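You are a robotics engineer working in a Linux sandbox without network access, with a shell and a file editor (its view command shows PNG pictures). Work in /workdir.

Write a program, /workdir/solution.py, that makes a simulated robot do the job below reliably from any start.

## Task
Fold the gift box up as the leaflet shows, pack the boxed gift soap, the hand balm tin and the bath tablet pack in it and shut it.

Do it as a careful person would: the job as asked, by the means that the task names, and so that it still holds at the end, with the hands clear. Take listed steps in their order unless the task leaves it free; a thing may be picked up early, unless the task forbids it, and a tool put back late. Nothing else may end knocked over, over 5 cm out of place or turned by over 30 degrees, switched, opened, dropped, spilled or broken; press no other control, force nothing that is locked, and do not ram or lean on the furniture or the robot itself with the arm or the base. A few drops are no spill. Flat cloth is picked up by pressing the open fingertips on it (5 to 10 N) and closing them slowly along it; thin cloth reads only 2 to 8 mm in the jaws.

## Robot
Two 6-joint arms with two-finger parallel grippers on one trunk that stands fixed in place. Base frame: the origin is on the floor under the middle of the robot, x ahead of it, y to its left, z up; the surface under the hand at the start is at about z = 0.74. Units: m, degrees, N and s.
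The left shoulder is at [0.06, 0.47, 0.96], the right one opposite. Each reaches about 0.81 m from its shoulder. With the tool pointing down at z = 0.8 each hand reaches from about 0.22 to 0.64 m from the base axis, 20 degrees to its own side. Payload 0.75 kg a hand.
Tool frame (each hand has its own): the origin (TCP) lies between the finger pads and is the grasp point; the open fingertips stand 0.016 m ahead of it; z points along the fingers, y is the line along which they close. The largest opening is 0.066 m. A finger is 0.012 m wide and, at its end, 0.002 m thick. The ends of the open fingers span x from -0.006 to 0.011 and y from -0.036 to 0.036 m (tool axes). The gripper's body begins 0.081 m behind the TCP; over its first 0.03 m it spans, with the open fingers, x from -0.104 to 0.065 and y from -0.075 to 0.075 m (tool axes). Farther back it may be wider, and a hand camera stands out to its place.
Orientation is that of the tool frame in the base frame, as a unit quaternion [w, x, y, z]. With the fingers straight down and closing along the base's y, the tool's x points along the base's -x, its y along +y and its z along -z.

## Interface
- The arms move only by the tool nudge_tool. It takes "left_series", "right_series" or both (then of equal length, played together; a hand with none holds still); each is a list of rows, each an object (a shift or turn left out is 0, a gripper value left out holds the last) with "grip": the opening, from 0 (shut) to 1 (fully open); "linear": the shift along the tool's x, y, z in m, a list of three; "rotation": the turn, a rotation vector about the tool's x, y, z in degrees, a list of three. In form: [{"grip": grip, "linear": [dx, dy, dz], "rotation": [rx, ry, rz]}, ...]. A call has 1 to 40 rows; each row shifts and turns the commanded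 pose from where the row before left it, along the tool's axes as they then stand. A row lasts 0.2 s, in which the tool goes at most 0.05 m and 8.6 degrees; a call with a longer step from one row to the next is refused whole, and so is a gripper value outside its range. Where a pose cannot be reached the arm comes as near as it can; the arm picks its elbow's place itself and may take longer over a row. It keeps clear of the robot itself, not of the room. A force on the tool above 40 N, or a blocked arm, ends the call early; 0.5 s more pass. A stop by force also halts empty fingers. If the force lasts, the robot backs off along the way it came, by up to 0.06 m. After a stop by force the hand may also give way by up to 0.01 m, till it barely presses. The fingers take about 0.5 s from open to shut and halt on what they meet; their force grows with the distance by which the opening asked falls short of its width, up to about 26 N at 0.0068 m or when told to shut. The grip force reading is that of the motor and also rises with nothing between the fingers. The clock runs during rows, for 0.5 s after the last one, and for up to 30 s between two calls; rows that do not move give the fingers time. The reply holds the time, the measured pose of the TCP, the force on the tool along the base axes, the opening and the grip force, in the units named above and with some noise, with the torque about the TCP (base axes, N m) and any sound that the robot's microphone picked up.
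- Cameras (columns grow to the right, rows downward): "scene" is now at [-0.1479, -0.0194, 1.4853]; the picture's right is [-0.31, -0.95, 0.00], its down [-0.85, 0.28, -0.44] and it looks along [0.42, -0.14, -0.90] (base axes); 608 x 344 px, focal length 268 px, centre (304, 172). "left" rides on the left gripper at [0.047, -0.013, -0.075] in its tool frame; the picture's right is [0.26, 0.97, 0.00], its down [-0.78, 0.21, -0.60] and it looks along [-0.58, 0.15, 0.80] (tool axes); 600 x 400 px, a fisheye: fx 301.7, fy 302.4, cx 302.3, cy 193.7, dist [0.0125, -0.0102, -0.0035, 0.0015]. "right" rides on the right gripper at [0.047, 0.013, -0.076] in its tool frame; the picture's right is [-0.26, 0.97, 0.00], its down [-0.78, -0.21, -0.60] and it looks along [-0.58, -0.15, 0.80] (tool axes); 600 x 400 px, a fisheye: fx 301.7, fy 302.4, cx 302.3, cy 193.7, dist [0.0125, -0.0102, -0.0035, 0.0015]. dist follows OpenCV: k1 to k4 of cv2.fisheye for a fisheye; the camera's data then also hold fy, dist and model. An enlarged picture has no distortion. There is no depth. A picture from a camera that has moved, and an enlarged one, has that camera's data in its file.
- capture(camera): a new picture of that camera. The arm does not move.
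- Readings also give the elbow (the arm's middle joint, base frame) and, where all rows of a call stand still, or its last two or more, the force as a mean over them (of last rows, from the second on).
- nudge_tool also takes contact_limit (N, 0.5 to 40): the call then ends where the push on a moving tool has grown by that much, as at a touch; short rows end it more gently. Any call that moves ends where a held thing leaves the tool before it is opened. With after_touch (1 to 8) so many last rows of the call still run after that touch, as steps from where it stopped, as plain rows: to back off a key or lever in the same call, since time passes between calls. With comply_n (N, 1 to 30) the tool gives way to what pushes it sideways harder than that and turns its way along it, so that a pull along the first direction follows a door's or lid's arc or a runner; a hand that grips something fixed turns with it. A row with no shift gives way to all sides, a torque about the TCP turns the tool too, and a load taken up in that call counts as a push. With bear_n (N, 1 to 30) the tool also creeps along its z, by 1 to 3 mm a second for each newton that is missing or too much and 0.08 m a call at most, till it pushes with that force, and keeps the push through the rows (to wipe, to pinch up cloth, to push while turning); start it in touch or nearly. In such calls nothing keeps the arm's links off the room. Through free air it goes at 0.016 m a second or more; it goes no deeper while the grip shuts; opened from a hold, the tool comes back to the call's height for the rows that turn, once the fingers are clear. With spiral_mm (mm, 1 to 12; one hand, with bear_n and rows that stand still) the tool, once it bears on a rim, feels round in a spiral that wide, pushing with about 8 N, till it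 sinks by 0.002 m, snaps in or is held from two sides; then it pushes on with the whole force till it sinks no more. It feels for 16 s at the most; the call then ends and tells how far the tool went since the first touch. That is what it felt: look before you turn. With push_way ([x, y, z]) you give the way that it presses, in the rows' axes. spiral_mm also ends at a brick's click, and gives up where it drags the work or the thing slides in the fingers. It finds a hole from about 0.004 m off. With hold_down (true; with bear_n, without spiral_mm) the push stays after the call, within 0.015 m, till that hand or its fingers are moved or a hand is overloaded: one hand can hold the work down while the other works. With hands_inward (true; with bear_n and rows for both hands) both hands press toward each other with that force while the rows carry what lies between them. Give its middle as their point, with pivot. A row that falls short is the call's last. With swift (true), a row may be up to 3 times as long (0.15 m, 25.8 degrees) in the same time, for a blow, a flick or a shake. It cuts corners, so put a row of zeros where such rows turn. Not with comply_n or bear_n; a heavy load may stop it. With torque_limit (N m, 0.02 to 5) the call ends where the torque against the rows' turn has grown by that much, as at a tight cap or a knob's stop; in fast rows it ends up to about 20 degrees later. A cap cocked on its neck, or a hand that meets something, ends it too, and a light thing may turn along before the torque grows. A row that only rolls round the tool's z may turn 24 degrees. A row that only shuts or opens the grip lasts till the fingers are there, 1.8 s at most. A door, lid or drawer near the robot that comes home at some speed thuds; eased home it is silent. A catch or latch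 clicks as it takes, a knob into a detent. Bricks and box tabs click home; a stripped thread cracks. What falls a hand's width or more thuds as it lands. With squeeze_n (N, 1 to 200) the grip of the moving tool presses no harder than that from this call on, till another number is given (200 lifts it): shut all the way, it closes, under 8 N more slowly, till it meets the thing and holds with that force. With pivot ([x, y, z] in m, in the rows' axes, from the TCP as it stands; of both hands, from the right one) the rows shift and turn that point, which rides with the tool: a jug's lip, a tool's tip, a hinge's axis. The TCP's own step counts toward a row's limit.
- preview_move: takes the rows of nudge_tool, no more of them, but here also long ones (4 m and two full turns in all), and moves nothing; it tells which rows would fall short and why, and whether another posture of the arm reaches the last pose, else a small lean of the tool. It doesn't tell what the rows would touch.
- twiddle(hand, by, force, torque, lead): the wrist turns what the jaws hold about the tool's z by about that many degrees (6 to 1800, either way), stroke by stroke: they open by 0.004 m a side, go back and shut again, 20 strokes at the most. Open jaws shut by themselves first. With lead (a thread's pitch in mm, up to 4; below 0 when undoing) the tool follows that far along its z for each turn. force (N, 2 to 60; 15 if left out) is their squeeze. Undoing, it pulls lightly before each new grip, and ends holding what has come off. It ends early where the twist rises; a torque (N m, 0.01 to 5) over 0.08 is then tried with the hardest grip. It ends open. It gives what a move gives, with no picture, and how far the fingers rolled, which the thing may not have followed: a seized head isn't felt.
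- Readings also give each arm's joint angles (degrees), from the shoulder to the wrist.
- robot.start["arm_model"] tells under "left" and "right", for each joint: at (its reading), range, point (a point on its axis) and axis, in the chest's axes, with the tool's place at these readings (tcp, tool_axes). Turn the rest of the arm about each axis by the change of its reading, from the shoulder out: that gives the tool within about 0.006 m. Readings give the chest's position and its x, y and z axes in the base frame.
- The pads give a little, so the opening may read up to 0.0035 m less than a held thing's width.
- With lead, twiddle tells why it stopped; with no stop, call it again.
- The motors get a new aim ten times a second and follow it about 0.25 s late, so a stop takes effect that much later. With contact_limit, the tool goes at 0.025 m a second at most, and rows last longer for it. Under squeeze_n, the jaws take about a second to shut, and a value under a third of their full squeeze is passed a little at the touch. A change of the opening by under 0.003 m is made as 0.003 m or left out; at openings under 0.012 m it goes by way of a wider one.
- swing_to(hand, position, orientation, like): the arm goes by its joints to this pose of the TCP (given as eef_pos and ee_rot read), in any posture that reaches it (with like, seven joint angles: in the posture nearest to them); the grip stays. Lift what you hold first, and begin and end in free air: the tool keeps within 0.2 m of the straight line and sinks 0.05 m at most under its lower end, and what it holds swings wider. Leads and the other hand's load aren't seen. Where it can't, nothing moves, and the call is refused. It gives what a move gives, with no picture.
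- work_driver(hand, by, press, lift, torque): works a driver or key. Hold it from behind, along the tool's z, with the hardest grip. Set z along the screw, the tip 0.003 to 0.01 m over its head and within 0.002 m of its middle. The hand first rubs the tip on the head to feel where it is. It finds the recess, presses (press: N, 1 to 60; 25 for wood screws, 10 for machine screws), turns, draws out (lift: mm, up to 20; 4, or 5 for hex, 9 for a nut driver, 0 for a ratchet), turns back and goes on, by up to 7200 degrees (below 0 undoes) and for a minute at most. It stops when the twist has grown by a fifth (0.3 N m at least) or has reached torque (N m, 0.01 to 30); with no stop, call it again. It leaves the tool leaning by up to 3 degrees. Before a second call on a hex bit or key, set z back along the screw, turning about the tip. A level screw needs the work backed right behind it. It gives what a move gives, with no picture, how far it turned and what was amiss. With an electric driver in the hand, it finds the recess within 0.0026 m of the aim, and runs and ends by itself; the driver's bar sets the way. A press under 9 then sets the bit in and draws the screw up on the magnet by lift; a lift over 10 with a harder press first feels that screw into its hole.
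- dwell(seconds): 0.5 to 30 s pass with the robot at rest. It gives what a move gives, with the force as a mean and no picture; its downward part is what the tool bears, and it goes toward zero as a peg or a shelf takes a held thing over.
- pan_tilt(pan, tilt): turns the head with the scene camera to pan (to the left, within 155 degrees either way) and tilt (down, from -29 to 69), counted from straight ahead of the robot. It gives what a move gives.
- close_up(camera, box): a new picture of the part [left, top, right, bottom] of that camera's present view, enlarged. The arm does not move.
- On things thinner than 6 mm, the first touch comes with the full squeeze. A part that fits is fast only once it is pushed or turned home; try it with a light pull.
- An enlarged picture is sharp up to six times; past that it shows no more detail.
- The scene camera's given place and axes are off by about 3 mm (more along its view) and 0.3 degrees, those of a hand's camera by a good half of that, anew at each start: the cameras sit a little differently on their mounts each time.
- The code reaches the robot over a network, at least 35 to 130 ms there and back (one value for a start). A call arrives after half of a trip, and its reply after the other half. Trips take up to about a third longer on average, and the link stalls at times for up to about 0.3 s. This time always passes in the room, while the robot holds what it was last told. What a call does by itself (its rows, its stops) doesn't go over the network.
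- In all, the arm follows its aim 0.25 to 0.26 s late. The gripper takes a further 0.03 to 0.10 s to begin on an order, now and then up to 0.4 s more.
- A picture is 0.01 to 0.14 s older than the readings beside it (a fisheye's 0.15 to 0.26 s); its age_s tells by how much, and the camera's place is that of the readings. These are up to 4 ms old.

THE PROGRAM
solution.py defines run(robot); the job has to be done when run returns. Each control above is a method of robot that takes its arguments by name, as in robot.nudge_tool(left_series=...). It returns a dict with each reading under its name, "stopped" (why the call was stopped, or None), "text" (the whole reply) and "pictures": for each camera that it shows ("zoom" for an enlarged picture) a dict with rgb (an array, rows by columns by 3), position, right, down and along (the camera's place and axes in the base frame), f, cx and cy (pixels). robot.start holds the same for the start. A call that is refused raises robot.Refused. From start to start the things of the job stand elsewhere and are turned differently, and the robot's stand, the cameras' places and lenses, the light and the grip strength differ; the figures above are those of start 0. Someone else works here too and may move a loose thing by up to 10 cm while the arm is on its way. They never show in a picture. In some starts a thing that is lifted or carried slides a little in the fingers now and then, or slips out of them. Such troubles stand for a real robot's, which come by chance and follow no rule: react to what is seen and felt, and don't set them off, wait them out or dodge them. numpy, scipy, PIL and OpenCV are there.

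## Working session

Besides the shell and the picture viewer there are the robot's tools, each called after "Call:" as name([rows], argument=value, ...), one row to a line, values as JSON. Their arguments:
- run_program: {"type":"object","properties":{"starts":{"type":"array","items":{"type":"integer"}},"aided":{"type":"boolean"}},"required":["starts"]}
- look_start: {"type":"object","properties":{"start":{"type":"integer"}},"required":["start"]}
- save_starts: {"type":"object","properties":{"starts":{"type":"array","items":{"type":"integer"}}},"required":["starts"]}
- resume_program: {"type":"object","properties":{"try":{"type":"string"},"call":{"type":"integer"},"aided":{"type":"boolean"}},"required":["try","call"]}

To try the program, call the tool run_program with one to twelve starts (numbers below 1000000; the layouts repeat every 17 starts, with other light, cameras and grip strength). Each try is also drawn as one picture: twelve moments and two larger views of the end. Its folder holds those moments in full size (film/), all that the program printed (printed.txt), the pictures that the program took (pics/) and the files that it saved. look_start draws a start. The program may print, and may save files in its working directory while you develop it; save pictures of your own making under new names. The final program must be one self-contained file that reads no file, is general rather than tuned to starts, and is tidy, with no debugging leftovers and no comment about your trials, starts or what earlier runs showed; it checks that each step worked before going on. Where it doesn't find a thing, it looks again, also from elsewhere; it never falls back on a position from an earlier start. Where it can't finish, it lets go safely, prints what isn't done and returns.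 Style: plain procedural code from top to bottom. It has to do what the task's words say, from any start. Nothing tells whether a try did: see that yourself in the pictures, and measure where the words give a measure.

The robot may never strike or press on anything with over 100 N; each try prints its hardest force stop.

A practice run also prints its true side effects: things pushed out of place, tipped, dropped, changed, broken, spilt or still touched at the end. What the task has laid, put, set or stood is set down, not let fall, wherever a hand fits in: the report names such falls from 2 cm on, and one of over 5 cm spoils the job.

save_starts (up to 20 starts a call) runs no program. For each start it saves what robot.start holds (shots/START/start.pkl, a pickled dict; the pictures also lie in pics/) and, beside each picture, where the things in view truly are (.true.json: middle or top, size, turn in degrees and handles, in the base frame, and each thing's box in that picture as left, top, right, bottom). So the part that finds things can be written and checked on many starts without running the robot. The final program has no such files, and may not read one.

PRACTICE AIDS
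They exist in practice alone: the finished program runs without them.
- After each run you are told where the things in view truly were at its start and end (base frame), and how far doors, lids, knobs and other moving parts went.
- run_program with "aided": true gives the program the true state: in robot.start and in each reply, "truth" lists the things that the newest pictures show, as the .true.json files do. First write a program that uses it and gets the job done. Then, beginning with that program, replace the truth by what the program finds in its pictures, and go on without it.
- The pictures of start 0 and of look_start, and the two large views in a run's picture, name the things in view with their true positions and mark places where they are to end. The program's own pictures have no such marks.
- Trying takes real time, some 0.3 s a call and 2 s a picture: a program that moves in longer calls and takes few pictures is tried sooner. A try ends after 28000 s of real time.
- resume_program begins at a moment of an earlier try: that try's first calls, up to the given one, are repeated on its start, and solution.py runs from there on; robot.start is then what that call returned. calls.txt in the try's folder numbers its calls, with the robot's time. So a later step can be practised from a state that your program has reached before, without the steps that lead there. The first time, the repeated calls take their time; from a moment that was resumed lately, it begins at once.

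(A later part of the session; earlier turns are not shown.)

View /workdir/tmp/sheet.png

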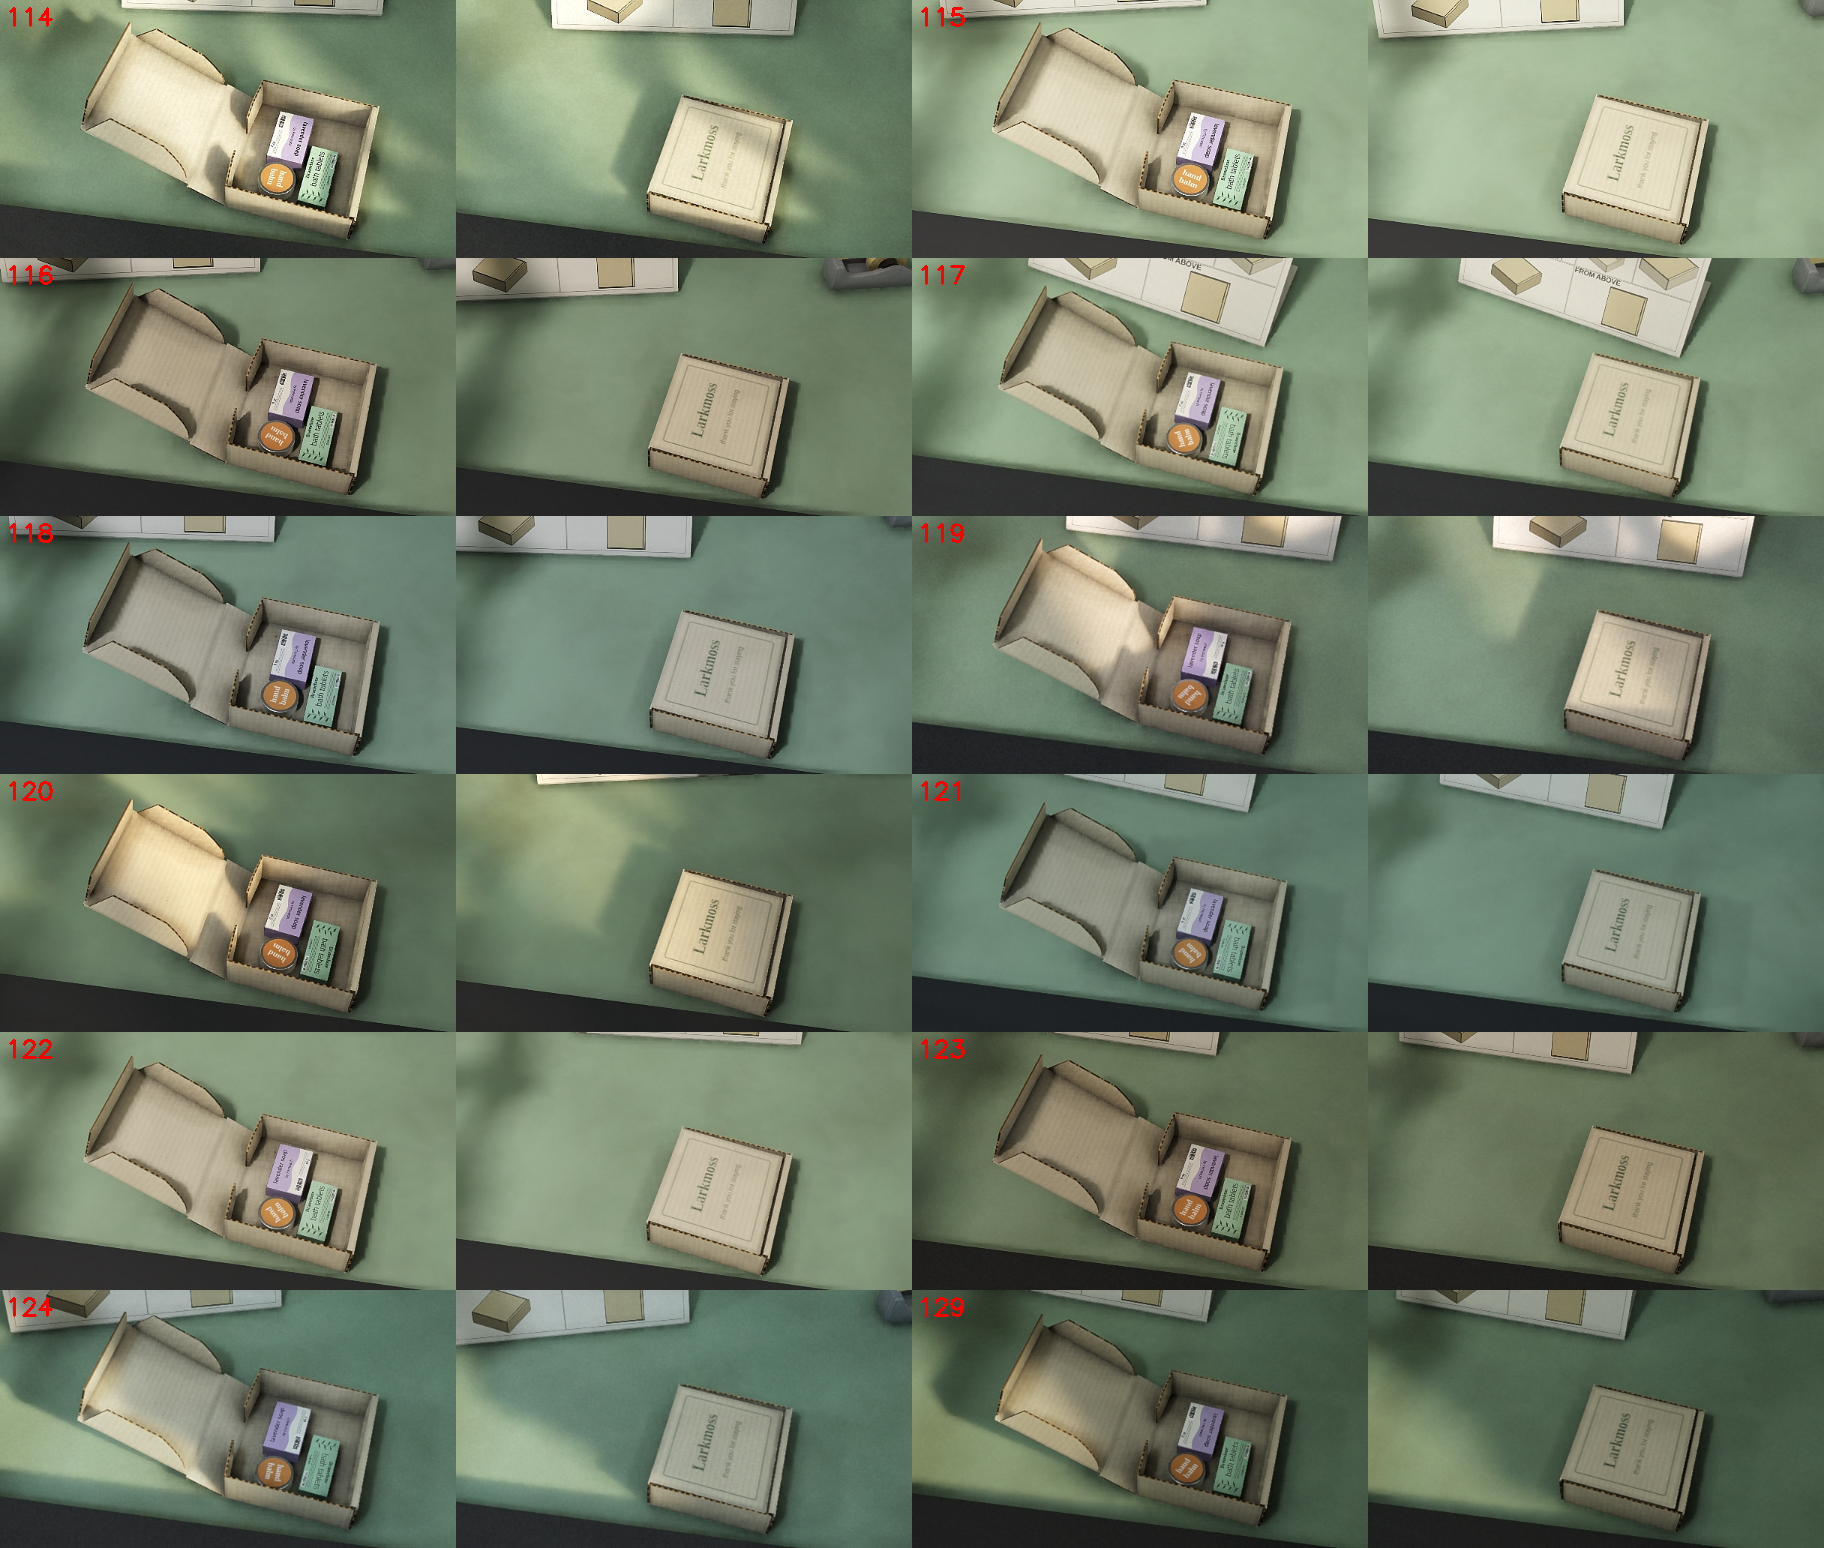

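Call:
run_program(starts=[125,126,127,128,130,1000,2004,30008,400011,555556,700005,987653])

```text
start 125: the program ran to its end; ended at 986 s after 592 calls; force stops 0; side effects: none; picture: runs/082_start125/film.png
truly, at the start (base frame, m): gift box middle [0.37, 0.148, 0.741], turned -17.0 degrees; boxed gift soap middle [0.508, -0.176, 0.751], turned 136.0 degrees; gift box inside top [0.371, 0.15, 0.743], turned -17.0 degrees; hand balm tin middle [0.544, 0.026, 0.75], turned 80.0 degrees; bath tablet pack middle [0.398, -0.21, 0.75], turned 55.0 degrees; gift box back wall middle [0.402, 0.252, 0.741], turned to -0.0 degrees (shut 90.0, open 0.0); gift box left side middle [0.262, 0.181, 0.741], turned to -0.0 degrees (shut 90.0, open 0.0); gift box left back ear middle [0.294, 0.284, 0.741], turned to 0.0 degrees (shut 90.0, open 0.0); gift box inner wall middle [0.321, -0.012, 0.741], turned to -0.0 degrees (shut 90.0, open 0.0); gift box right side middle [0.479, 0.115, 0.741], turned to -0.0 degrees (shut 90.0, open 0.0); gift box right back ear middle [0.51, 0.218, 0.741], turned to 0.0 degrees (shut 90.0, open 0.0); gift box wall top middle [0.33, 0.016, 0.741], turned to -0.0 degrees (shut 90.0, open 0.0); gift box front wall middle [0.339, 0.045, 0.741], turned to -0.0 degrees (shut 90.0, open 0.0); gift box lid middle [0.432, 0.35, 0.741], turned to 0.0 degrees (shut 90.0, open 0.0); gift box left front ear middle [0.231, 0.078, 0.741], turned to -0.0 degrees (shut 90.0, open 0.0); gift box right front ear middle [0.447, 0.012, 0.741], turned to -0.0 degrees (shut 90.0, open 0.0)
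truly, at the end (base frame, m): gift box middle [0.321, -0.023, 0.741], turned -8.0 degrees; boxed gift soap middle [0.35, -0.002, 0.754], turned 172.0 degrees; gift box inside top [0.322, -0.021, 0.743], turned -8.0 degrees; hand balm tin middle [0.279, 0.01, 0.753], turned 177.0 degrees; bath tablet pack middle [0.294, -0.049, 0.753], turned -8.0 degrees; gift box wall top middle [0.311, -0.101, 0.795], turned to 89.5 degrees (shut 90.0, open 0.0); gift box front wall middle [0.31, -0.104, 0.768], turned to 89.5 degrees (shut 90.0, open 0.0); gift box right front ear middle [0.368, -0.108, 0.768], turned to 89.6 degrees (shut 90.0, open 0.0); gift box inner wall middle [0.311, -0.097, 0.768], turned to 89.7 degrees (shut 90.0, open 0.0); gift box lid flap middle [0.312, -0.093, 0.766], turned to 87.2 degrees (shut 90.0, open 0.0)
truly, parts that move: gift box back wall turns from 90 (shut) to 0 (open) degrees: -0 at the start, -1.3 to 90.4 on the way, 89.7 at the end; gift box left side turns from 90 (shut) to 0 (open) degrees: -0 at the start, -0 to 154.7 on the way, 89.5 at the end; gift box left back ear turns from 90 (shut) to 0 (open) degrees: 0 at the start, -58.4 to 144.4 on the way, 89.6 at the end; gift box inner wall turns from 90 (shut) to 0 (open) degrees: -0 at the start, -0 to 109.5 on the way, 89.7 at the end; gift box right side turns from 90 (shut) to 0 (open) degrees: -0 at the start, -0 to 157.2 on the way, 89.5 at the end; gift box right back ear turns from 90 (shut) to 0 (open) degrees: 0 at the start, -63.9 to 143.1 on the way, 89.6 at the end; gift box wall top turns from 90 (shut) to 0 (open) degrees: -0 at the start, -0 to 97 on the way, 89.5 at the end; gift box front wall turns from 90 (shut) to 0 (open) degrees: -0 at the start, -0 to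 90.5 on the way, 89.5 at the end
The gift box is folded, packed and shut.

start 126: the program ran to its end; ended at 1139 s after 640 calls; force stops 0; side effects: none; picture: runs/082_start126/film.png
truly, at the start (base frame, m): gift box middle [0.336, 0.16, 0.741], turned -8.0 degrees; boxed gift soap middle [0.311, -0.268, 0.751], turned -115.0 degrees; gift box inside top [0.336, 0.162, 0.743], turned -8.0 degrees; hand balm tin middle [0.322, -0.125, 0.75], turned 97.0 degrees; bath tablet pack middle [0.397, -0.135, 0.75], turned 84.0 degrees; gift box right side middle [0.448, 0.145, 0.741], turned to -0.0 degrees (shut 90.0, open 0.0); gift box front wall middle [0.321, 0.053, 0.741], turned to -0.0 degrees (shut 90.0, open 0.0); gift box right front ear middle [0.433, 0.038, 0.741], turned to -0.0 degrees (shut 90.0, open 0.0); gift box back wall middle [0.351, 0.267, 0.741], turned to -0.0 degrees (shut 90.0, open 0.0); gift box right back ear middle [0.462, 0.251, 0.741], turned to 0.0 degrees (shut 90.0, open 0.0); leaflet middle [0.601, 0.233, 0.873], turned -89.0 degrees; gift box wall top middle [0.317, 0.023, 0.741], turned to -0.0 degrees (shut 90.0, open 0.0); gift box left side middle [0.224, 0.176, 0.741], turned to -0.0 degrees (shut 90.0, open 0.0); gift box inner wall middle [0.312, -0.006, 0.741], turned to -0.0 degrees (shut 90.0, open 0.0); gift box left front ear middle [0.209, 0.069, 0.741], turned to -0.0 degrees (shut 90.0, open 0.0); gift box left back ear middle [0.239, 0.282, 0.741], turned to 0.0 degrees (shut 90.0, open 0.0)
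truly, at the end (base frame, m): gift box middle [0.328, -0.023, 0.741], turned -7.0 degrees; boxed gift soap middle [0.354, -0.001, 0.754], turned -10.0 degrees; gift box inside top [0.328, -0.021, 0.743], turned -7.0 degrees; bath tablet pack middle [0.303, -0.048, 0.753], turned -8.0 degrees; gift box wall top middle [0.318, -0.101, 0.795], turned to 89.7 degrees (shut 90.0, open 0.0); leaflet middle [0.601, 0.233, 0.873], turned -89.0 degrees; gift box front wall middle [0.317, -0.104, 0.768], turned to 89.5 degrees (shut 90.0, open 0.0); gift box right front ear middle [0.375, -0.108, 0.768], turned to 89.6 degrees (shut 90.0, open 0.0); gift box inner wall middle [0.318, -0.097, 0.768], turned to 89.6 degrees (shut 90.0, open 0.0); gift box left front ear middle [0.261, -0.093, 0.768], turned to 89.6 degrees (shut 90.0, open 0.0); gift box lid flap middle [0.319, -0.093, 0.766], turned to 87.7 degrees (shut 90.0, open 0.0)
truly, parts that move: gift box right side turns from 90 (shut) to 0 (open) degrees: -0 at the start, -0 to 157.6 on the way, 89.5 at the end; gift box front wall turns from 90 (shut) to 0 (open) degrees: -0 at the start, -0 to 90.5 on the way, 89.5 at the end; gift box right front ear turns from 90 (shut) to 0 (open) degrees: -0 at the start, -67.6 to 146.2 on the way, 89.6 at the end; gift box back wall turns from 90 (shut) to 0 (open) degrees: -0 at the start, -1 to 90.4 on the way, 90.2 at the end; gift box right back ear turns from 90 (shut) to 0 (open) degrees: 0 at the start, -63.2 to 143.3 on the way, 89.8 at the end; gift box wall top turns from 90 (shut) to 0 (open) degrees: -0 at the start, -0 to 96.9 on the way, 89.7 at the end; gift box left side turns from 90 (shut) to 0 (open) degrees: -0 at the start, -0 to 156.3 on the way, 89.5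 at the end; gift box inner wall turns from 90 (shut) to 0 (open) degrees: -0 at the start, -0 to 109.7 on the way, 89.6 at the end
The gift box is folded, packed and shut.

start 127: the program ran to its end; ended at 940 s after 552 calls; force stops 0; side effects: none; picture: runs/082_start127/film.png
truly, at the start (base frame, m): gift box middle [0.41, 0.122, 0.741], turned -14.0 degrees; boxed gift soap middle [0.356, -0.182, 0.751], turned -155.0 degrees; gift box inside top [0.41, 0.124, 0.743], turned -14.0 degrees; hand balm tin middle [0.338, -0.267, 0.75], turned -72.0 degrees; bath tablet pack middle [0.533, -0.154, 0.75], turned -1.0 degrees; gift box front wall middle [0.384, 0.017, 0.741], turned to -0.0 degrees (shut 90.0, open 0.0); gift box left front ear middle [0.275, 0.044, 0.741], turned to -0.0 degrees (shut 90.0, open 0.0); gift box left side middle [0.3, 0.149, 0.741], turned to -0.0 degrees (shut 90.0, open 0.0); gift box wall top middle [0.377, -0.012, 0.741], turned to -0.0 degrees (shut 90.0, open 0.0); gift box inner wall middle [0.37, -0.041, 0.741], turned to -0.0 degrees (shut 90.0, open 0.0); gift box right front ear middle [0.494, -0.009, 0.741], turned to -0.0 degrees (shut 90.0, open 0.0); gift box right side middle [0.52, 0.095, 0.741], turned to -0.0 degrees (shut 90.0, open 0.0); gift box back wall middle [0.435, 0.227, 0.741], turned to -0.0 degrees (shut 90.0, open 0.0); gift box left back ear middle [0.325, 0.253, 0.741], turned to 0.0 degrees (shut 90.0, open 0.0); gift box right back ear middle [0.545, 0.2, 0.741], turned to 0.0 degrees (shut 90.0, open 0.0); gift box lid middle [0.46, 0.327, 0.741], turned to 0.0 degrees (shut 90.0, open 0.0)
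truly, at the end (base frame, m): gift box middle [0.336, -0.018, 0.741], turned -9.0 degrees; boxed gift soap middle [0.366, -0.001, 0.754], turned 172.0 degrees; gift box inside top [0.336, -0.016, 0.743], turned -9.0 degrees; hand balm tin middle [0.297, 0.015, 0.753], turned -170.0 degrees; bath tablet pack middle [0.312, -0.042, 0.753], turned -9.0 degrees; gift box wall top middle [0.324, -0.095, 0.794], turned to 91.4 degrees (shut 90.0, open 0.0); gift box front wall middle [0.323, -0.099, 0.768], turned to 89.5 degrees (shut 90.0, open 0.0); gift box right front ear middle [0.38, -0.104, 0.768], turned to 89.6 degrees (shut 90.0, open 0.0); gift box inner wall middle [0.324, -0.091, 0.768], turned to 87.8 degrees (shut 90.0, open 0.0); gift box lid flap middle [0.325, -0.087, 0.772], turned to 87.3 degrees (shut 90.0, open 0.0); gift box left front ear middle [0.267, -0.087, 0.768], turned to 89.6 degrees (shut 90.0, open 0.0); gift box left back ear middle [0.291, 0.069, 0.768], turned to 89.5 degrees (shut 90.0, open 0.0)
truly, parts that move: gift box front wall turns from 90 (shut) to 0 (open) degrees: -0 at the start, -0 to 90.5 on the way, 89.5 at the end; gift box left front ear turns from 90 (shut) to 0 (open) degrees: -0 at the start, -67.1 to 149.9 on the way, 89.6 at the end; gift box left side turns from 90 (shut) to 0 (open) degrees: -0 at the start, -0 to 157.4 on the way, 89.9 at the end; gift box wall top turns from 90 (shut) to 0 (open) degrees: -0 at the start, -0 to 97.3 on the way, 91.4 at the end; gift box inner wall turns from 90 (shut) to 0 (open) degrees: -0 at the start, -0 to 109.4 on the way, 87.8 at the end; gift box right front ear turns from 90 (shut) to 0 (open) degrees: -0 at the start, -68.5 to 143.5 on the way, 89.6 at the end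; gift box right side turns from 90 (shut) to 0 (open) degrees: -0 at the start, -0 to 157.8 on the way, 90 at the end; gift box back wall turns from 90 (shut) to 0 (open) degrees: -0 at the start, -1.3 to 90.4 on the way, 89.5 at the end
The gift box is folded, packed and shut.

start 128: the program ran to its end; ended at 963 s after 573 calls; force stops 0; side effects: none; picture: runs/082_start128/film.png
truly, at the start (base frame, m): gift box middle [0.376, 0.08, 0.741], turned 3.0 degrees; boxed gift soap middle [0.308, -0.243, 0.751], turned 0.0 degrees; gift box inside top [0.376, 0.082, 0.743], turned 3.0 degrees; hand balm tin middle [0.596, -0.162, 0.75], turned -147.0 degrees; bath tablet pack middle [0.437, -0.194, 0.75], turned 147.0 degrees; gift box back wall middle [0.37, 0.188, 0.741], turned to -0.0 degrees (shut 90.0, open 0.0); gift box right back ear middle [0.483, 0.194, 0.741], turned to 0.0 degrees (shut 90.0, open 0.0); gift box right side middle [0.489, 0.087, 0.741], turned to -0.0 degrees (shut 90.0, open 0.0); gift box left back ear middle [0.257, 0.181, 0.741], turned to 0.0 degrees (shut 90.0, open 0.0); gift box left side middle [0.263, 0.073, 0.741], turned to -0.0 degrees (shut 90.0, open 0.0); gift box lid middle [0.364, 0.291, 0.741], turned to 0.0 degrees (shut 90.0, open 0.0); gift box front wall middle [0.383, -0.028, 0.741], turned to -0.0 degrees (shut 90.0, open 0.0); gift box right lid wing middle [0.466, 0.3, 0.741], turned to 0.0 degrees (shut 90.0, open 0.0); gift box right front ear middle [0.495, -0.021, 0.741], turned to -0.0 degrees (shut 90.0, open 0.0); gift box wall top middle [0.384, -0.058, 0.741], turned to -0.0 degrees (shut 90.0, open 0.0); gift box left lid wing middle [0.262, 0.288, 0.741], turned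 to 0.0 degrees (shut 90.0, open 0.0)
truly, at the end (base frame, m): gift box middle [0.337, -0.025, 0.741], turned -9.0 degrees; boxed gift soap middle [0.366, -0.004, 0.754], turned 168.0 degrees; gift box inside top [0.337, -0.023, 0.743], turned -9.0 degrees; hand balm tin middle [0.304, 0.018, 0.753], turned 161.0 degrees; bath tablet pack middle [0.311, -0.048, 0.753], turned -9.0 degrees; gift box wall top middle [0.324, -0.103, 0.795], turned to 89.3 degrees (shut 90.0, open 0.0); gift box front wall middle [0.324, -0.106, 0.768], turned to 89.5 degrees (shut 90.0, open 0.0); gift box right front ear middle [0.381, -0.112, 0.768], turned to 89.6 degrees (shut 90.0, open 0.0); gift box inner wall middle [0.325, -0.099, 0.768], turned to 89.9 degrees (shut 90.0, open 0.0); gift box lid flap middle [0.325, -0.095, 0.774], turned to 87.8 degrees (shut 90.0, open 0.0); gift box left front ear middle [0.268, -0.094, 0.768], turned to 89.6 degrees (shut 90.0, open 0.0)
truly, parts that move: gift box back wall turns from 90 (shut) to 0 (open) degrees: -0 at the start, -1.1 to 90.5 on the way, 89.5 at the end; gift box right back ear turns from 90 (shut) to 0 (open) degrees: 0 at the start, -62.4 to 145.6 on the way, 89.6 at the end; gift box right side turns from 90 (shut) to 0 (open) degrees: -0 at the start, -0 to 155.9 on the way, 89.6 at the end; gift box left back ear turns from 90 (shut) to 0 (open) degrees: 0 at the start, -47 to 144 on the way, 89.6 at the end; gift box left side turns from 90 (shut) to 0 (open) degrees: -0 at the start, -0 to 151.4 on the way, 89.5 at the end; gift box lid turns from 90 (shut) to 0 (open) degrees: 0 at the start, -6.9 to 93 on the way, 91.9 at the end; gift box front wall turns from 90 (shut) to 0 (open) degrees: -0 at the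 start, -0 to 90.5 on the way, 89.5 at the end; gift box right lid wing turns from 90 (shut) to 0 (open) degrees: 0 at the start, 0 to 163 on the way, 93.8 at the end
The gift box is folded, packed and shut.

start 130: the program ran to its end; ended at 1026 s after 589 calls; force stops 0; side effects: none; picture: runs/082_start130/film.png
truly, at the start (base frame, m): gift box middle [0.44, 0.174, 0.741], turned 11.0 degrees; boxed gift soap middle [0.36, -0.038, 0.751], turned -94.0 degrees; gift box inside top [0.44, 0.176, 0.743], turned 11.0 degrees; hand balm tin middle [0.536, -0.076, 0.75], turned -75.0 degrees; bath tablet pack middle [0.525, -0.152, 0.75], turned -16.0 degrees; gift box left side middle [0.329, 0.152, 0.741], turned to -0.0 degrees (shut 90.0, open 0.0); gift box left front ear middle [0.349, 0.047, 0.741], turned to -0.0 degrees (shut 90.0, open 0.0); gift box left back ear middle [0.309, 0.258, 0.741], turned to 0.0 degrees (shut 90.0, open 0.0); gift box front wall middle [0.46, 0.068, 0.741], turned to -0.0 degrees (shut 90.0, open 0.0); gift box wall top middle [0.466, 0.038, 0.741], turned to -0.0 degrees (shut 90.0, open 0.0); gift box back wall middle [0.419, 0.28, 0.741], turned to -0.0 degrees (shut 90.0, open 0.0); gift box inner wall middle [0.472, 0.009, 0.741], turned to -0.0 degrees (shut 90.0, open 0.0); gift box left lid wing middle [0.299, 0.365, 0.741], turned to 0.0 degrees (shut 90.0, open 0.0); gift box lid middle [0.4, 0.381, 0.741], turned to 0.0 degrees (shut 90.0, open 0.0); gift box right side middle [0.551, 0.195, 0.741], turned to -0.0 degrees (shut 90.0, open 0.0)
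truly, at the end (base frame, m): gift box middle [0.333, -0.022, 0.741], turned -8.0 degrees; boxed gift soap middle [0.362, -0.004, 0.754], turned -7.0 degrees; gift box inside top [0.333, -0.02, 0.743], turned -8.0 degrees; hand balm tin middle [0.296, 0.007, 0.753], turned -84.0 degrees; bath tablet pack middle [0.309, -0.047, 0.753], turned 172.0 degrees; gift box wall top middle [0.322, -0.1, 0.795], turned to 89.4 degrees (shut 90.0, open 0.0); gift box front wall middle [0.321, -0.103, 0.768], turned to 89.5 degrees (shut 90.0, open 0.0); gift box right front ear middle [0.379, -0.107, 0.768], turned to 89.6 degrees (shut 90.0, open 0.0); gift box inner wall middle [0.322, -0.096, 0.768], turned to 89.8 degrees (shut 90.0, open 0.0); gift box lid flap middle [0.323, -0.091, 0.772], turned to 87.2 degrees (shut 90.0, open 0.0); gift box left front ear middle [0.265, -0.091, 0.768], turned to 89.6 degrees (shut 90.0, open 0.0)
truly, parts that move: gift box left side turns from 90 (shut) to 0 (open) degrees: -0 at the start, -0 to 157.5 on the way, 89.6 at the end; gift box left front ear turns from 90 (shut) to 0 (open) degrees: -0 at the start, -67.4 to 146.4 on the way, 89.6 at the end; gift box left back ear turns from 90 (shut) to 0 (open) degrees: 0 at the start, -67.3 to 145.4 on the way, 89.6 at the end; gift box front wall turns from 90 (shut) to 0 (open) degrees: -0 at the start, -0 to 90.5 on the way, 89.5 at the end; gift box wall top turns from 90 (shut) to 0 (open) degrees: -0 at the start, -0 to 97.1 on the way, 89.4 at the end; gift box back wall turns from 90 (shut) to 0 (open) degrees: -0 at the start, -1.2 to 90.5 on the way, 89.7 at the end; gift box inner wall turns from 90 (shut) to 0 (open) degrees: -0 at the start, -0 to 109.4 on the way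, 89.8 at the end; gift box left lid wing turns from 90 (shut) to 0 (open) degrees: 0 at the start, 0 to 161.1 on the way, 94 at the end
The gift box is folded, packed and shut.

start 1000: the program ran to its end; ended at 1231 s after 711 calls; force stops 0; side effects: none; picture: runs/082_start1000/film.png
truly, at the start (base frame, m): gift box middle [0.271, 0.22, 0.741], turned -18.0 degrees; boxed gift soap middle [0.319, -0.089, 0.751], turned 72.0 degrees; gift box inside top [0.271, 0.222, 0.743], turned -18.0 degrees; hand balm tin middle [0.544, -0.024, 0.75], turned 69.0 degrees; bath tablet pack middle [0.462, 0.086, 0.75], turned 164.0 degrees; gift box right back ear middle [0.412, 0.288, 0.741], turned to 0.0 degrees (shut 90.0, open 0.0); gift box right lid wing middle [0.435, 0.393, 0.741], turned to 0.0 degrees (shut 90.0, open 0.0); gift box right side middle [0.378, 0.185, 0.741], turned to -0.0 degrees (shut 90.0, open 0.0); leaflet middle [0.663, 0.291, 0.873], turned -79.0 degrees; gift box back wall middle [0.304, 0.323, 0.741], turned to -0.0 degrees (shut 90.0, open 0.0); gift box lid middle [0.336, 0.421, 0.741], turned to 0.0 degrees (shut 90.0, open 0.0); gift box inner wall middle [0.219, 0.061, 0.741], turned to -0.0 degrees (shut 90.0, open 0.0); gift box right front ear middle [0.345, 0.083, 0.741], turned to -0.0 degrees (shut 90.0, open 0.0); gift box lid flap middle [0.367, 0.515, 0.741], turned to 0.0 degrees (shut 90.0, open 0.0); gift box wall top middle [0.228, 0.089, 0.741], turned to -0.0 degrees (shut 90.0, open 0.0); gift box front wall middle [0.237, 0.117, 0.741], turned to -0.0 degrees (shut 90.0, open 0.0)
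truly, at the end (base frame, m): gift box middle [0.331, -0.025, 0.741], turned -9.0 degrees; gift box inside top [0.332, -0.024, 0.743], turned -9.0 degrees; hand balm tin middle [0.295, 0.007, 0.753], turned 45.0 degrees; bath tablet pack middle [0.304, -0.049, 0.753], turned -9.0 degrees; gift box wall top middle [0.32, -0.103, 0.794], turned to 90.6 degrees (shut 90.0, open 0.0); gift box front wall middle [0.319, -0.106, 0.768], turned to 89.5 degrees (shut 90.0, open 0.0); gift box right front ear middle [0.376, -0.112, 0.768], turned to 89.6 degrees (shut 90.0, open 0.0); gift box inner wall middle [0.32, -0.099, 0.768], turned to 88.7 degrees (shut 90.0, open 0.0); gift box lid flap middle [0.321, -0.095, 0.771], turned to 86.9 degrees (shut 90.0, open 0.0); leaflet middle [0.679, 0.294, 0.873], turned -82.0 degrees
truly, parts that move: gift box right back ear turns from 90 (shut) to 0 (open) degrees: 0 at the start, -62.9 to 147.1 on the way, 89.5 at the end; gift box right lid wing turns from 90 (shut) to 0 (open) degrees: 0 at the start, 0 to 165.1 on the way, 92.9 at the end; gift box right side turns from 90 (shut) to 0 (open) degrees: -0 at the start, -0 to 157.4 on the way, 90 at the end; gift box back wall turns from 90 (shut) to 0 (open) degrees: -0 at the start, -1.1 to 90.5 on the way, 87.7 at the end; gift box lid turns from 90 (shut) to 0 (open) degrees: 0 at the start, -7.5 to 93.9 on the way, 92.9 at the end; gift box inner wall turns from 90 (shut) to 0 (open) degrees: -0 at the start, -0 to 109.8 on the way, 88.7 at the end; gift box right front ear turns from 90 (shut) to 0 (open) degrees: -0 at the start, -67 to 148 on the way, 89.6 at the end; gift box lid flap turns from 90 (shut) to 0 (open) degrees: 0 at the start, -2.3 to 133.3 on the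 way, 86.9 at the end
The gift box is folded, packed and shut.

start 2004: the program ran to its end; ended at 1058 s after 633 calls; force stops 0; side effects: none; picture: runs/082_start2004/film.png
truly, at the start (base frame, m): gift box middle [0.324, 0.164, 0.741], turned -12.0 degrees; boxed gift soap middle [0.392, -0.099, 0.751], turned 127.0 degrees; gift box inside top [0.324, 0.166, 0.743], turned -12.0 degrees; hand balm tin middle [0.289, -0.209, 0.75], turned -162.0 degrees; bath tablet pack middle [0.388, -0.205, 0.75], turned -159.0 degrees; gift box front wall middle [0.3, 0.058, 0.741], turned to -0.0 degrees (shut 90.0, open 0.0); gift box wall top middle [0.294, 0.029, 0.741], turned to -0.0 degrees (shut 90.0, open 0.0); gift box right side middle [0.434, 0.14, 0.741], turned to -0.0 degrees (shut 90.0, open 0.0); gift box right front ear middle [0.411, 0.035, 0.741], turned to -0.0 degrees (shut 90.0, open 0.0); gift box inner wall middle [0.288, 0.0, 0.741], turned to -0.0 degrees (shut 90.0, open 0.0); gift box left side middle [0.213, 0.188, 0.741], turned to -0.0 degrees (shut 90.0, open 0.0); gift box left front ear middle [0.19, 0.083, 0.741], turned to -0.0 degrees (shut 90.0, open 0.0); gift box back wall middle [0.347, 0.27, 0.741], turned to -0.0 degrees (shut 90.0, open 0.0); gift box right back ear middle [0.457, 0.245, 0.741], turned to 0.0 degrees (shut 90.0, open 0.0); leaflet middle [0.625, 0.085, 0.873], turned -106.0 degrees; gift box left back ear middle [0.236, 0.293, 0.741], turned to 0.0 degrees (shut 90.0, open 0.0)
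truly, at the end (base frame, m): gift box middle [0.334, -0.026, 0.741], turned -9.0 degrees; boxed gift soap middle [0.367, -0.008, 0.754], turned 169.0 degrees; gift box inside top [0.334, -0.024, 0.743], turned -9.0 degrees; hand balm tin middle [0.299, 0.005, 0.753], turned 25.0 degrees; gift box wall top middle [0.321, -0.104, 0.794], turned to 90.6 degrees (shut 90.0, open 0.0); gift box front wall middle [0.321, -0.107, 0.768], turned to 89.5 degrees (shut 90.0, open 0.0); gift box right front ear middle [0.378, -0.113, 0.768], turned to 89.6 degrees (shut 90.0, open 0.0); gift box inner wall middle [0.322, -0.1, 0.768], turned to 88.7 degrees (shut 90.0, open 0.0); gift box lid flap middle [0.323, -0.095, 0.771], turned to 86.9 degrees (shut 90.0, open 0.0); gift box left front ear middle [0.265, -0.095, 0.768], turned to 89.6 degrees (shut 90.0, open 0.0)
truly, parts that move: gift box front wall turns from 90 (shut) to 0 (open) degrees: -0 at the start, -0 to 90.5 on the way, 89.5 at the end; gift box wall top turns from 90 (shut) to 0 (open) degrees: -0 at the start, -0 to 97.4 on the way, 90.6 at the end; gift box right side turns from 90 (shut) to 0 (open) degrees: -0 at the start, -0 to 157.9 on the way, 89.6 at the end; gift box right front ear turns from 90 (shut) to 0 (open) degrees: -0 at the start, -68.8 to 150.2 on the way, 89.6 at the end; gift box inner wall turns from 90 (shut) to 0 (open) degrees: -0 at the start, -0 to 109.2 on the way, 88.7 at the end; gift box left side turns from 90 (shut) to 0 (open) degrees: -0 at the start, -0 to 156.2 on the way, 89.8 at the end; gift box left front ear turns from 90 (shut) to 0 (open) degrees: -0 at the start, -63.3 to 149.5 on the way, 89.6 at the end; gift box back wall turns from 90 (shut) to 0 (open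) degrees: -0 at the start, -1 to 90.5 on the way, 89.6 at the end
The gift box is folded, packed and shut.

start 30008: the program ran to its end; ended at 993 s after 584 calls; force stops 0; side effects: none; picture: runs/082_start30008/film.png
truly, at the start (base frame, m): gift box middle [0.389, 0.151, 0.741], turned -1.0 degrees; boxed gift soap middle [0.328, -0.149, 0.751], turned -31.0 degrees; gift box inside top [0.389, 0.153, 0.743], turned -1.0 degrees; hand balm tin middle [0.611, -0.178, 0.75], turned 78.0 degrees; bath tablet pack middle [0.514, -0.096, 0.75], turned 101.0 degrees; gift box back wall middle [0.392, 0.259, 0.741], turned to -0.0 degrees (shut 90.0, open 0.0); gift box left side middle [0.276, 0.153, 0.741], turned to -0.0 degrees (shut 90.0, open 0.0); gift box left back ear middle [0.279, 0.261, 0.741], turned to 0.0 degrees (shut 90.0, open 0.0); gift box inner wall middle [0.386, -0.017, 0.741], turned to -0.0 degrees (shut 90.0, open 0.0); gift box right side middle [0.503, 0.148, 0.741], turned to -0.0 degrees (shut 90.0, open 0.0); gift box right back ear middle [0.505, 0.256, 0.741], turned to 0.0 degrees (shut 90.0, open 0.0); gift box front wall middle [0.387, 0.043, 0.741], turned to -0.0 degrees (shut 90.0, open 0.0); gift box wall top middle [0.386, 0.013, 0.741], turned to -0.0 degrees (shut 90.0, open 0.0); gift box lid middle [0.394, 0.362, 0.741], turned to 0.0 degrees (shut 90.0, open 0.0); gift box left front ear middle [0.274, 0.046, 0.741], turned to -0.0 degrees (shut 90.0, open 0.0); gift box left lid wing middle [0.292, 0.368, 0.741], turned to 0.0 degrees (shut 90.0, open 0.0)
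truly, at the end (base frame, m): gift box middle [0.33, -0.024, 0.741], turned -10.0 degrees; boxed gift soap middle [0.358, -0.006, 0.754], turned -8.0 degrees; gift box inside top [0.33, -0.023, 0.743], turned -10.0 degrees; hand balm tin middle [0.295, 0.006, 0.753], turned 40.0 degrees; bath tablet pack middle [0.303, -0.049, 0.753], turned -9.0 degrees; gift box wall top middle [0.317, -0.102, 0.795], turned to 89.2 degrees (shut 90.0, open 0.0); gift box front wall middle [0.316, -0.105, 0.768], turned to 89.5 degrees (shut 90.0, open 0.0); gift box right front ear middle [0.373, -0.111, 0.768], turned to 89.6 degrees (shut 90.0, open 0.0); gift box inner wall middle [0.317, -0.098, 0.768], turned to 90.1 degrees (shut 90.0, open 0.0); gift box lid flap middle [0.318, -0.094, 0.766], turned to 85.6 degrees (shut 90.0, open 0.0)
truly, parts that move: gift box back wall turns from 90 (shut) to 0 (open) degrees: -0 at the start, -1 to 90.5 on the way, 88.4 at the end; gift box left side turns from 90 (shut) to 0 (open) degrees: -0 at the start, -0 to 150.3 on the way, 89.6 at the end; gift box left back ear turns from 90 (shut) to 0 (open) degrees: 0 at the start, -42.6 to 143.9 on the way, 89.5 at the end; gift box inner wall turns from 90 (shut) to 0 (open) degrees: -0 at the start, -0 to 109.5 on the way, 90.1 at the end; gift box right side turns from 90 (shut) to 0 (open) degrees: -0 at the start, -0 to 156.6 on the way, 90.2 at the end; gift box right back ear turns from 90 (shut) to 0 (open) degrees: 0 at the start, -63.4 to 147.3 on the way, 89.5 at the end; gift box front wall turns from 90 (shut) to 0 (open) degrees: -0 at the start, -0 to 90.5 on the way, 89.5 at the end; gift box wall top turns from 90 (shut) to 0 (open) degrees: -0 at the start, -0 to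 97 on the way, 89.2 at the end
The gift box is folded, packed and shut.

start 400011: the program ran to its end; ended at 1011 s after 601 calls; force stops 0; side effects: none; picture: runs/082_start400011/film.png
truly, at the start (base frame, m): gift box middle [0.466, 0.253, 0.741], turned -2.0 degrees; boxed gift soap middle [0.305, 0.032, 0.751], turned -40.0 degrees; gift box inside top [0.466, 0.255, 0.743], turned -2.0 degrees; hand balm tin middle [0.484, -0.071, 0.75], turned 73.0 degrees; bath tablet pack middle [0.529, -0.213, 0.75], turned -110.0 degrees; gift box left side middle [0.353, 0.256, 0.741], turned to -0.0 degrees (shut 90.0, open 0.0); gift box back wall middle [0.47, 0.361, 0.741], turned to -0.0 degrees (shut 90.0, open 0.0); gift box left back ear middle [0.357, 0.364, 0.741], turned to 0.0 degrees (shut 90.0, open 0.0); gift box front wall middle [0.463, 0.145, 0.741], turned to -0.0 degrees (shut 90.0, open 0.0); gift box left front ear middle [0.35, 0.149, 0.741], turned to -0.0 degrees (shut 90.0, open 0.0); gift box wall top middle [0.462, 0.115, 0.741], turned to -0.0 degrees (shut 90.0, open 0.0); gift box right side middle [0.579, 0.249, 0.741], turned to -0.0 degrees (shut 90.0, open 0.0); gift box inner wall middle [0.461, 0.085, 0.741], turned to -0.0 degrees (shut 90.0, open 0.0); gift box right back ear middle [0.582, 0.357, 0.741], turned to 0.0 degrees (shut 90.0, open 0.0); gift box lid middle [0.473, 0.464, 0.741], turned to 0.0 degrees (shut 90.0, open 0.0); gift box left lid wing middle [0.371, 0.471, 0.741], turned to 0.0 degrees (shut 90.0, open 0.0)
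truly, at the end (base frame, m): gift box middle [0.334, -0.029, 0.741], turned -9.0 degrees; boxed gift soap middle [0.362, -0.009, 0.754], turned 167.0 degrees; gift box inside top [0.334, -0.027, 0.743], turned -9.0 degrees; hand balm tin middle [0.297, 0.003, 0.753], turned 66.0 degrees; bath tablet pack middle [0.312, -0.054, 0.753], turned 170.0 degrees; gift box wall top middle [0.322, -0.107, 0.794], turned to 90.6 degrees (shut 90.0, open 0.0); gift box front wall middle [0.321, -0.11, 0.768], turned to 89.5 degrees (shut 90.0, open 0.0); gift box right front ear middle [0.378, -0.115, 0.768], turned to 89.6 degrees (shut 90.0, open 0.0); gift box inner wall middle [0.322, -0.103, 0.768], turned to 88.7 degrees (shut 90.0, open 0.0); gift box lid flap middle [0.323, -0.098, 0.769], turned to 86.3 degrees (shut 90.0, open 0.0); gift box left front ear middle [0.265, -0.098, 0.768], turned to 89.6 degrees (shut 90.0, open 0.0)
truly, parts that move: gift box left side turns from 90 (shut) to 0 (open) degrees: -0 at the start, -0 to 155.2 on the way, 89.9 at the end; gift box back wall turns from 90 (shut) to 0 (open) degrees: -0 at the start, -0.9 to 90.5 on the way, 87.8 at the end; gift box left back ear turns from 90 (shut) to 0 (open) degrees: 0 at the start, -59.9 to 146.4 on the way, 89.5 at the end; gift box front wall turns from 90 (shut) to 0 (open) degrees: -0 at the start, -0 to 90.5 on the way, 89.5 at the end; gift box left front ear turns from 90 (shut) to 0 (open) degrees: -0 at the start, -59.9 to 148 on the way, 89.6 at the end; gift box wall top turns from 90 (shut) to 0 (open) degrees: -0 at the start, -0 to 96.7 on the way, 90.6 at the end; gift box right side turns from 90 (shut) to 0 (open) degrees: -0 at the start, -0 to 157.8 on the way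, 89.8 at the end; gift box inner wall turns from 90 (shut) to 0 (open) degrees: -0 at the start, -0 to 109.6 on the way, 88.7 at the end
The gift box is folded, packed and shut.

start 555556: the program ran to its end; ended at 1022 s after 600 calls; force stops 0; side effects: none; picture: runs/082_start555556/film.png
truly, at the start (base frame, m): gift box middle [0.322, 0.106, 0.741], turned 9.0 degrees; boxed gift soap middle [0.34, -0.239, 0.751], turned 61.0 degrees; gift box inside top [0.322, 0.108, 0.743], turned 9.0 degrees; hand balm tin middle [0.32, -0.147, 0.75], turned -97.0 degrees; bath tablet pack middle [0.52, -0.106, 0.75], turned 116.0 degrees; gift box inner wall middle [0.348, -0.06, 0.741], turned to -0.0 degrees (shut 90.0, open 0.0); gift box back wall middle [0.305, 0.213, 0.741], turned to -0.0 degrees (shut 90.0, open 0.0); gift box right side middle [0.434, 0.123, 0.741], turned to -0.0 degrees (shut 90.0, open 0.0); gift box wall top middle [0.343, -0.031, 0.741], turned to -0.0 degrees (shut 90.0, open 0.0); gift box left side middle [0.21, 0.088, 0.741], turned to -0.0 degrees (shut 90.0, open 0.0); gift box front wall middle [0.339, -0.001, 0.741], turned to -0.0 degrees (shut 90.0, open 0.0); gift box right back ear middle [0.417, 0.23, 0.741], turned to 0.0 degrees (shut 90.0, open 0.0); gift box left back ear middle [0.194, 0.195, 0.741], turned to 0.0 degrees (shut 90.0, open 0.0); gift box right front ear middle [0.45, 0.017, 0.741], turned to -0.0 degrees (shut 90.0, open 0.0); gift box left front ear middle [0.227, -0.018, 0.741], turned to -0.0 degrees (shut 90.0, open 0.0); gift box lid middle [0.289, 0.315, 0.741], turned to 0.0 degrees (shut 90.0, open 0.0)
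truly, at the end (base frame, m): gift box middle [0.336, -0.023, 0.741], turned -9.0 degrees; gift box inside top [0.336, -0.022, 0.743], turned -9.0 degrees; bath tablet pack middle [0.308, -0.046, 0.753], turned -9.0 degrees; gift box wall top middle [0.324, -0.101, 0.795], turned to 90.5 degrees (shut 90.0, open 0.0); gift box front wall middle [0.323, -0.104, 0.768], turned to 89.5 degrees (shut 90.0, open 0.0); gift box right front ear middle [0.381, -0.11, 0.768], turned to 89.6 degrees (shut 90.0, open 0.0); gift box inner wall middle [0.325, -0.097, 0.768], turned to 88.7 degrees (shut 90.0, open 0.0); gift box lid flap middle [0.325, -0.093, 0.773], turned to 87.6 degrees (shut 90.0, open 0.0); gift box left front ear middle [0.267, -0.092, 0.768], turned to 89.6 degrees (shut 90.0, open 0.0)
truly, parts that move: gift box inner wall turns from 90 (shut) to 0 (open) degrees: -0 at the start, -0 to 109.5 on the way, 88.7 at the end; gift box back wall turns from 90 (shut) to 0 (open) degrees: -0 at the start, -1.1 to 90.5 on the way, 90.1 at the end; gift box right side turns from 90 (shut) to 0 (open) degrees: -0 at the start, -0 to 157.5 on the way, 89.7 at the end; gift box wall top turns from 90 (shut) to 0 (open) degrees: -0 at the start, -0 to 97 on the way, 90.5 at the end; gift box left side turns from 90 (shut) to 0 (open) degrees: -0 at the start, -0 to 153.6 on the way, 89.9 at the end; gift box front wall turns from 90 (shut) to 0 (open) degrees: -0 at the start, -0 to 90.5 on the way, 89.5 at the end; gift box right back ear turns from 90 (shut) to 0 (open) degrees: 0 at the start, -64.2 to 145.9 on the way, 89.7 at the end; gift box left back ear turns from 90 (shut) to 0 (open) degrees: 0 at the start, -54.6 to 146.5 on the way, 89.7 at the end
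The gift box is folded, packed and shut.

start 700005: the program ran to its end; ended at 1022 s after 597 calls; force stops 0; side effects: none; picture: runs/082_start700005/film.png
truly, at the start (base frame, m): gift box middle [0.322, 0.106, 0.741], turned 9.0 degrees; boxed gift soap middle [0.34, -0.24, 0.751], turned 61.0 degrees; gift box inside top [0.322, 0.108, 0.743], turned 9.0 degrees; hand balm tin middle [0.32, -0.147, 0.75], turned -97.0 degrees; bath tablet pack middle [0.52, -0.106, 0.75], turned 116.0 degrees; gift box back wall middle [0.305, 0.213, 0.741], turned to -0.0 degrees (shut 90.0, open 0.0); gift box right side middle [0.434, 0.123, 0.741], turned to -0.0 degrees (shut 90.0, open 0.0); gift box inner wall middle [0.348, -0.06, 0.741], turned to -0.0 degrees (shut 90.0, open 0.0); gift box right back ear middle [0.417, 0.23, 0.741], turned to 0.0 degrees (shut 90.0, open 0.0); gift box left side middle [0.21, 0.088, 0.741], turned to -0.0 degrees (shut 90.0, open 0.0); gift box left back ear middle [0.194, 0.195, 0.741], turned to 0.0 degrees (shut 90.0, open 0.0); gift box front wall middle [0.339, -0.001, 0.741], turned to -0.0 degrees (shut 90.0, open 0.0); gift box wall top middle [0.343, -0.031, 0.741], turned to -0.0 degrees (shut 90.0, open 0.0); gift box lid middle [0.289, 0.315, 0.741], turned to 0.0 degrees (shut 90.0, open 0.0); gift box right front ear middle [0.45, 0.017, 0.741], turned to -0.0 degrees (shut 90.0, open 0.0); gift box left front ear middle [0.227, -0.018, 0.741], turned to -0.0 degrees (shut 90.0, open 0.0)
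truly, at the end (base frame, m): gift box middle [0.339, -0.023, 0.741], turned -8.0 degrees; boxed gift soap middle [0.37, -0.003, 0.754], turned 168.0 degrees; gift box inside top [0.339, -0.022, 0.743], turned -8.0 degrees; bath tablet pack middle [0.313, -0.049, 0.753], turned -8.0 degrees; gift box wall top middle [0.328, -0.101, 0.795], turned to 89.6 degrees (shut 90.0, open 0.0); gift box front wall middle [0.327, -0.104, 0.768], turned to 89.5 degrees (shut 90.0, open 0.0); gift box right front ear middle [0.384, -0.109, 0.768], turned to 89.6 degrees (shut 90.0, open 0.0); gift box inner wall middle [0.328, -0.097, 0.768], turned to 89.6 degrees (shut 90.0, open 0.0); gift box left front ear middle [0.271, -0.093, 0.768], turned to 89.6 degrees (shut 90.0, open 0.0); gift box lid flap middle [0.329, -0.093, 0.766], turned to 86.2 degrees (shut 90.0, open 0.0)
truly, parts that move: gift box back wall turns from 90 (shut) to 0 (open) degrees: -0 at the start, -0.8 to 90.5 on the way, 89 at the end; gift box right side turns from 90 (shut) to 0 (open) degrees: -0 at the start, -0 to 157.7 on the way, 89.6 at the end; gift box inner wall turns from 90 (shut) to 0 (open) degrees: -0 at the start, -0 to 109.3 on the way, 89.6 at the end; gift box right back ear turns from 90 (shut) to 0 (open) degrees: 0 at the start, -63.9 to 144.4 on the way, 89.5 at the end; gift box left side turns from 90 (shut) to 0 (open) degrees: -0 at the start, -0 to 154.5 on the way, 89.9 at the end; gift box left back ear turns from 90 (shut) to 0 (open) degrees: 0 at the start, -57.7 to 146.6 on the way, 89.6 at the end; gift box front wall turns from 90 (shut) to 0 (open) degrees: -0 at the start, -0 to 90.5 on the way, 89.5 at the end; gift box wall top turns from 90 (shut) to 0 (open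) degrees: -0 at the start, -0 to 97 on the way, 89.6 at the end
The gift box is folded, packed and shut.

start 987653: the program ran to its end; ended at 1005 s after 563 calls; force stops 0; side effects: none; picture: runs/082_start987653/film.png
truly, at the start (base frame, m): gift box middle [0.427, 0.158, 0.741], turned 24.0 degrees; boxed gift soap middle [0.305, -0.139, 0.751], turned 32.0 degrees; gift box inside top [0.426, 0.159, 0.743], turned 24.0 degrees; hand balm tin middle [0.549, -0.092, 0.75], turned -13.0 degrees; bath tablet pack middle [0.427, -0.269, 0.75], turned 9.0 degrees; gift box left side middle [0.324, 0.111, 0.741], turned to -0.0 degrees (shut 90.0, open 0.0); gift box left front ear middle [0.368, 0.013, 0.741], turned to -0.0 degrees (shut 90.0, open 0.0); gift box left back ear middle [0.28, 0.209, 0.741], turned to 0.0 degrees (shut 90.0, open 0.0); gift box front wall middle [0.471, 0.059, 0.741], turned to -0.0 degrees (shut 90.0, open 0.0); gift box back wall middle [0.383, 0.256, 0.741], turned to -0.0 degrees (shut 90.0, open 0.0); gift box wall top middle [0.484, 0.031, 0.741], turned to -0.0 degrees (shut 90.0, open 0.0); gift box inner wall middle [0.496, 0.005, 0.741], turned to -0.0 degrees (shut 90.0, open 0.0); gift box right side middle [0.53, 0.204, 0.741], turned to -0.0 degrees (shut 90.0, open 0.0); gift box left lid wing middle [0.246, 0.311, 0.741], turned to 0.0 degrees (shut 90.0, open 0.0); gift box lid middle [0.341, 0.35, 0.741], turned to 0.0 degrees (shut 90.0, open 0.0); gift box right front ear middle [0.574, 0.106, 0.741], turned to -0.0 degrees (shut 90.0, open 0.0)
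truly, at the end (base frame, m): gift box middle [0.321, -0.025, 0.741], turned -8.0 degrees; boxed gift soap middle [0.351, -0.005, 0.754], turned 170.0 degrees; gift box inside top [0.321, -0.024, 0.743], turned -8.0 degrees; hand balm tin middle [0.289, 0.004, 0.753], turned -20.0 degrees; bath tablet pack middle [0.298, -0.05, 0.753], turned -8.0 degrees; gift box wall top middle [0.309, -0.103, 0.795], turned to 89.5 degrees (shut 90.0, open 0.0); gift box front wall middle [0.309, -0.106, 0.768], turned to 89.5 degrees (shut 90.0, open 0.0); gift box right front ear middle [0.366, -0.111, 0.768], turned to 89.6 degrees (shut 90.0, open 0.0); gift box inner wall middle [0.31, -0.099, 0.768], turned to 89.8 degrees (shut 90.0, open 0.0); gift box lid flap middle [0.31, -0.096, 0.766], turned to 87.5 degrees (shut 90.0, open 0.0); gift box left front ear middle [0.253, -0.095, 0.768], turned to 89.6 degrees (shut 90.0, open 0.0); gift box left back ear middle [0.275, 0.061, 0.768], turned to 89.6 degrees (shut 90.0, open 0.0)
truly, parts that move: gift box left side turns from 90 (shut) to 0 (open) degrees: -0 at the start, -0 to 156.2 on the way, 89.5 at the end; gift box left front ear turns from 90 (shut) to 0 (open) degrees: -0 at the start, -63.5 to 147.5 on the way, 89.6 at the end; gift box left back ear turns from 90 (shut) to 0 (open) degrees: 0 at the start, -63.5 to 144.4 on the way, 89.6 at the end; gift box front wall turns from 90 (shut) to 0 (open) degrees: -0 at the start, -0 to 90.5 on the way, 89.5 at the end; gift box back wall turns from 90 (shut) to 0 (open) degrees: -0 at the start, -1.1 to 90.5 on the way, 89.9 at the end; gift box wall top turns from 90 (shut) to 0 (open) degrees: -0 at the start, -0 to 96.9 on the way, 89.5 at the end; gift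 box inner wall turns from 90 (shut) to 0 (open) degrees: -0 at the start, -0 to 109.4 on the way, 89.8 at the end; gift box right side turns from 90 (shut) to 0 (open) degrees: -0 at the start, -0 to 157.3 on the way, 89.6 at the end
The gift box is folded, packed and shut.
```

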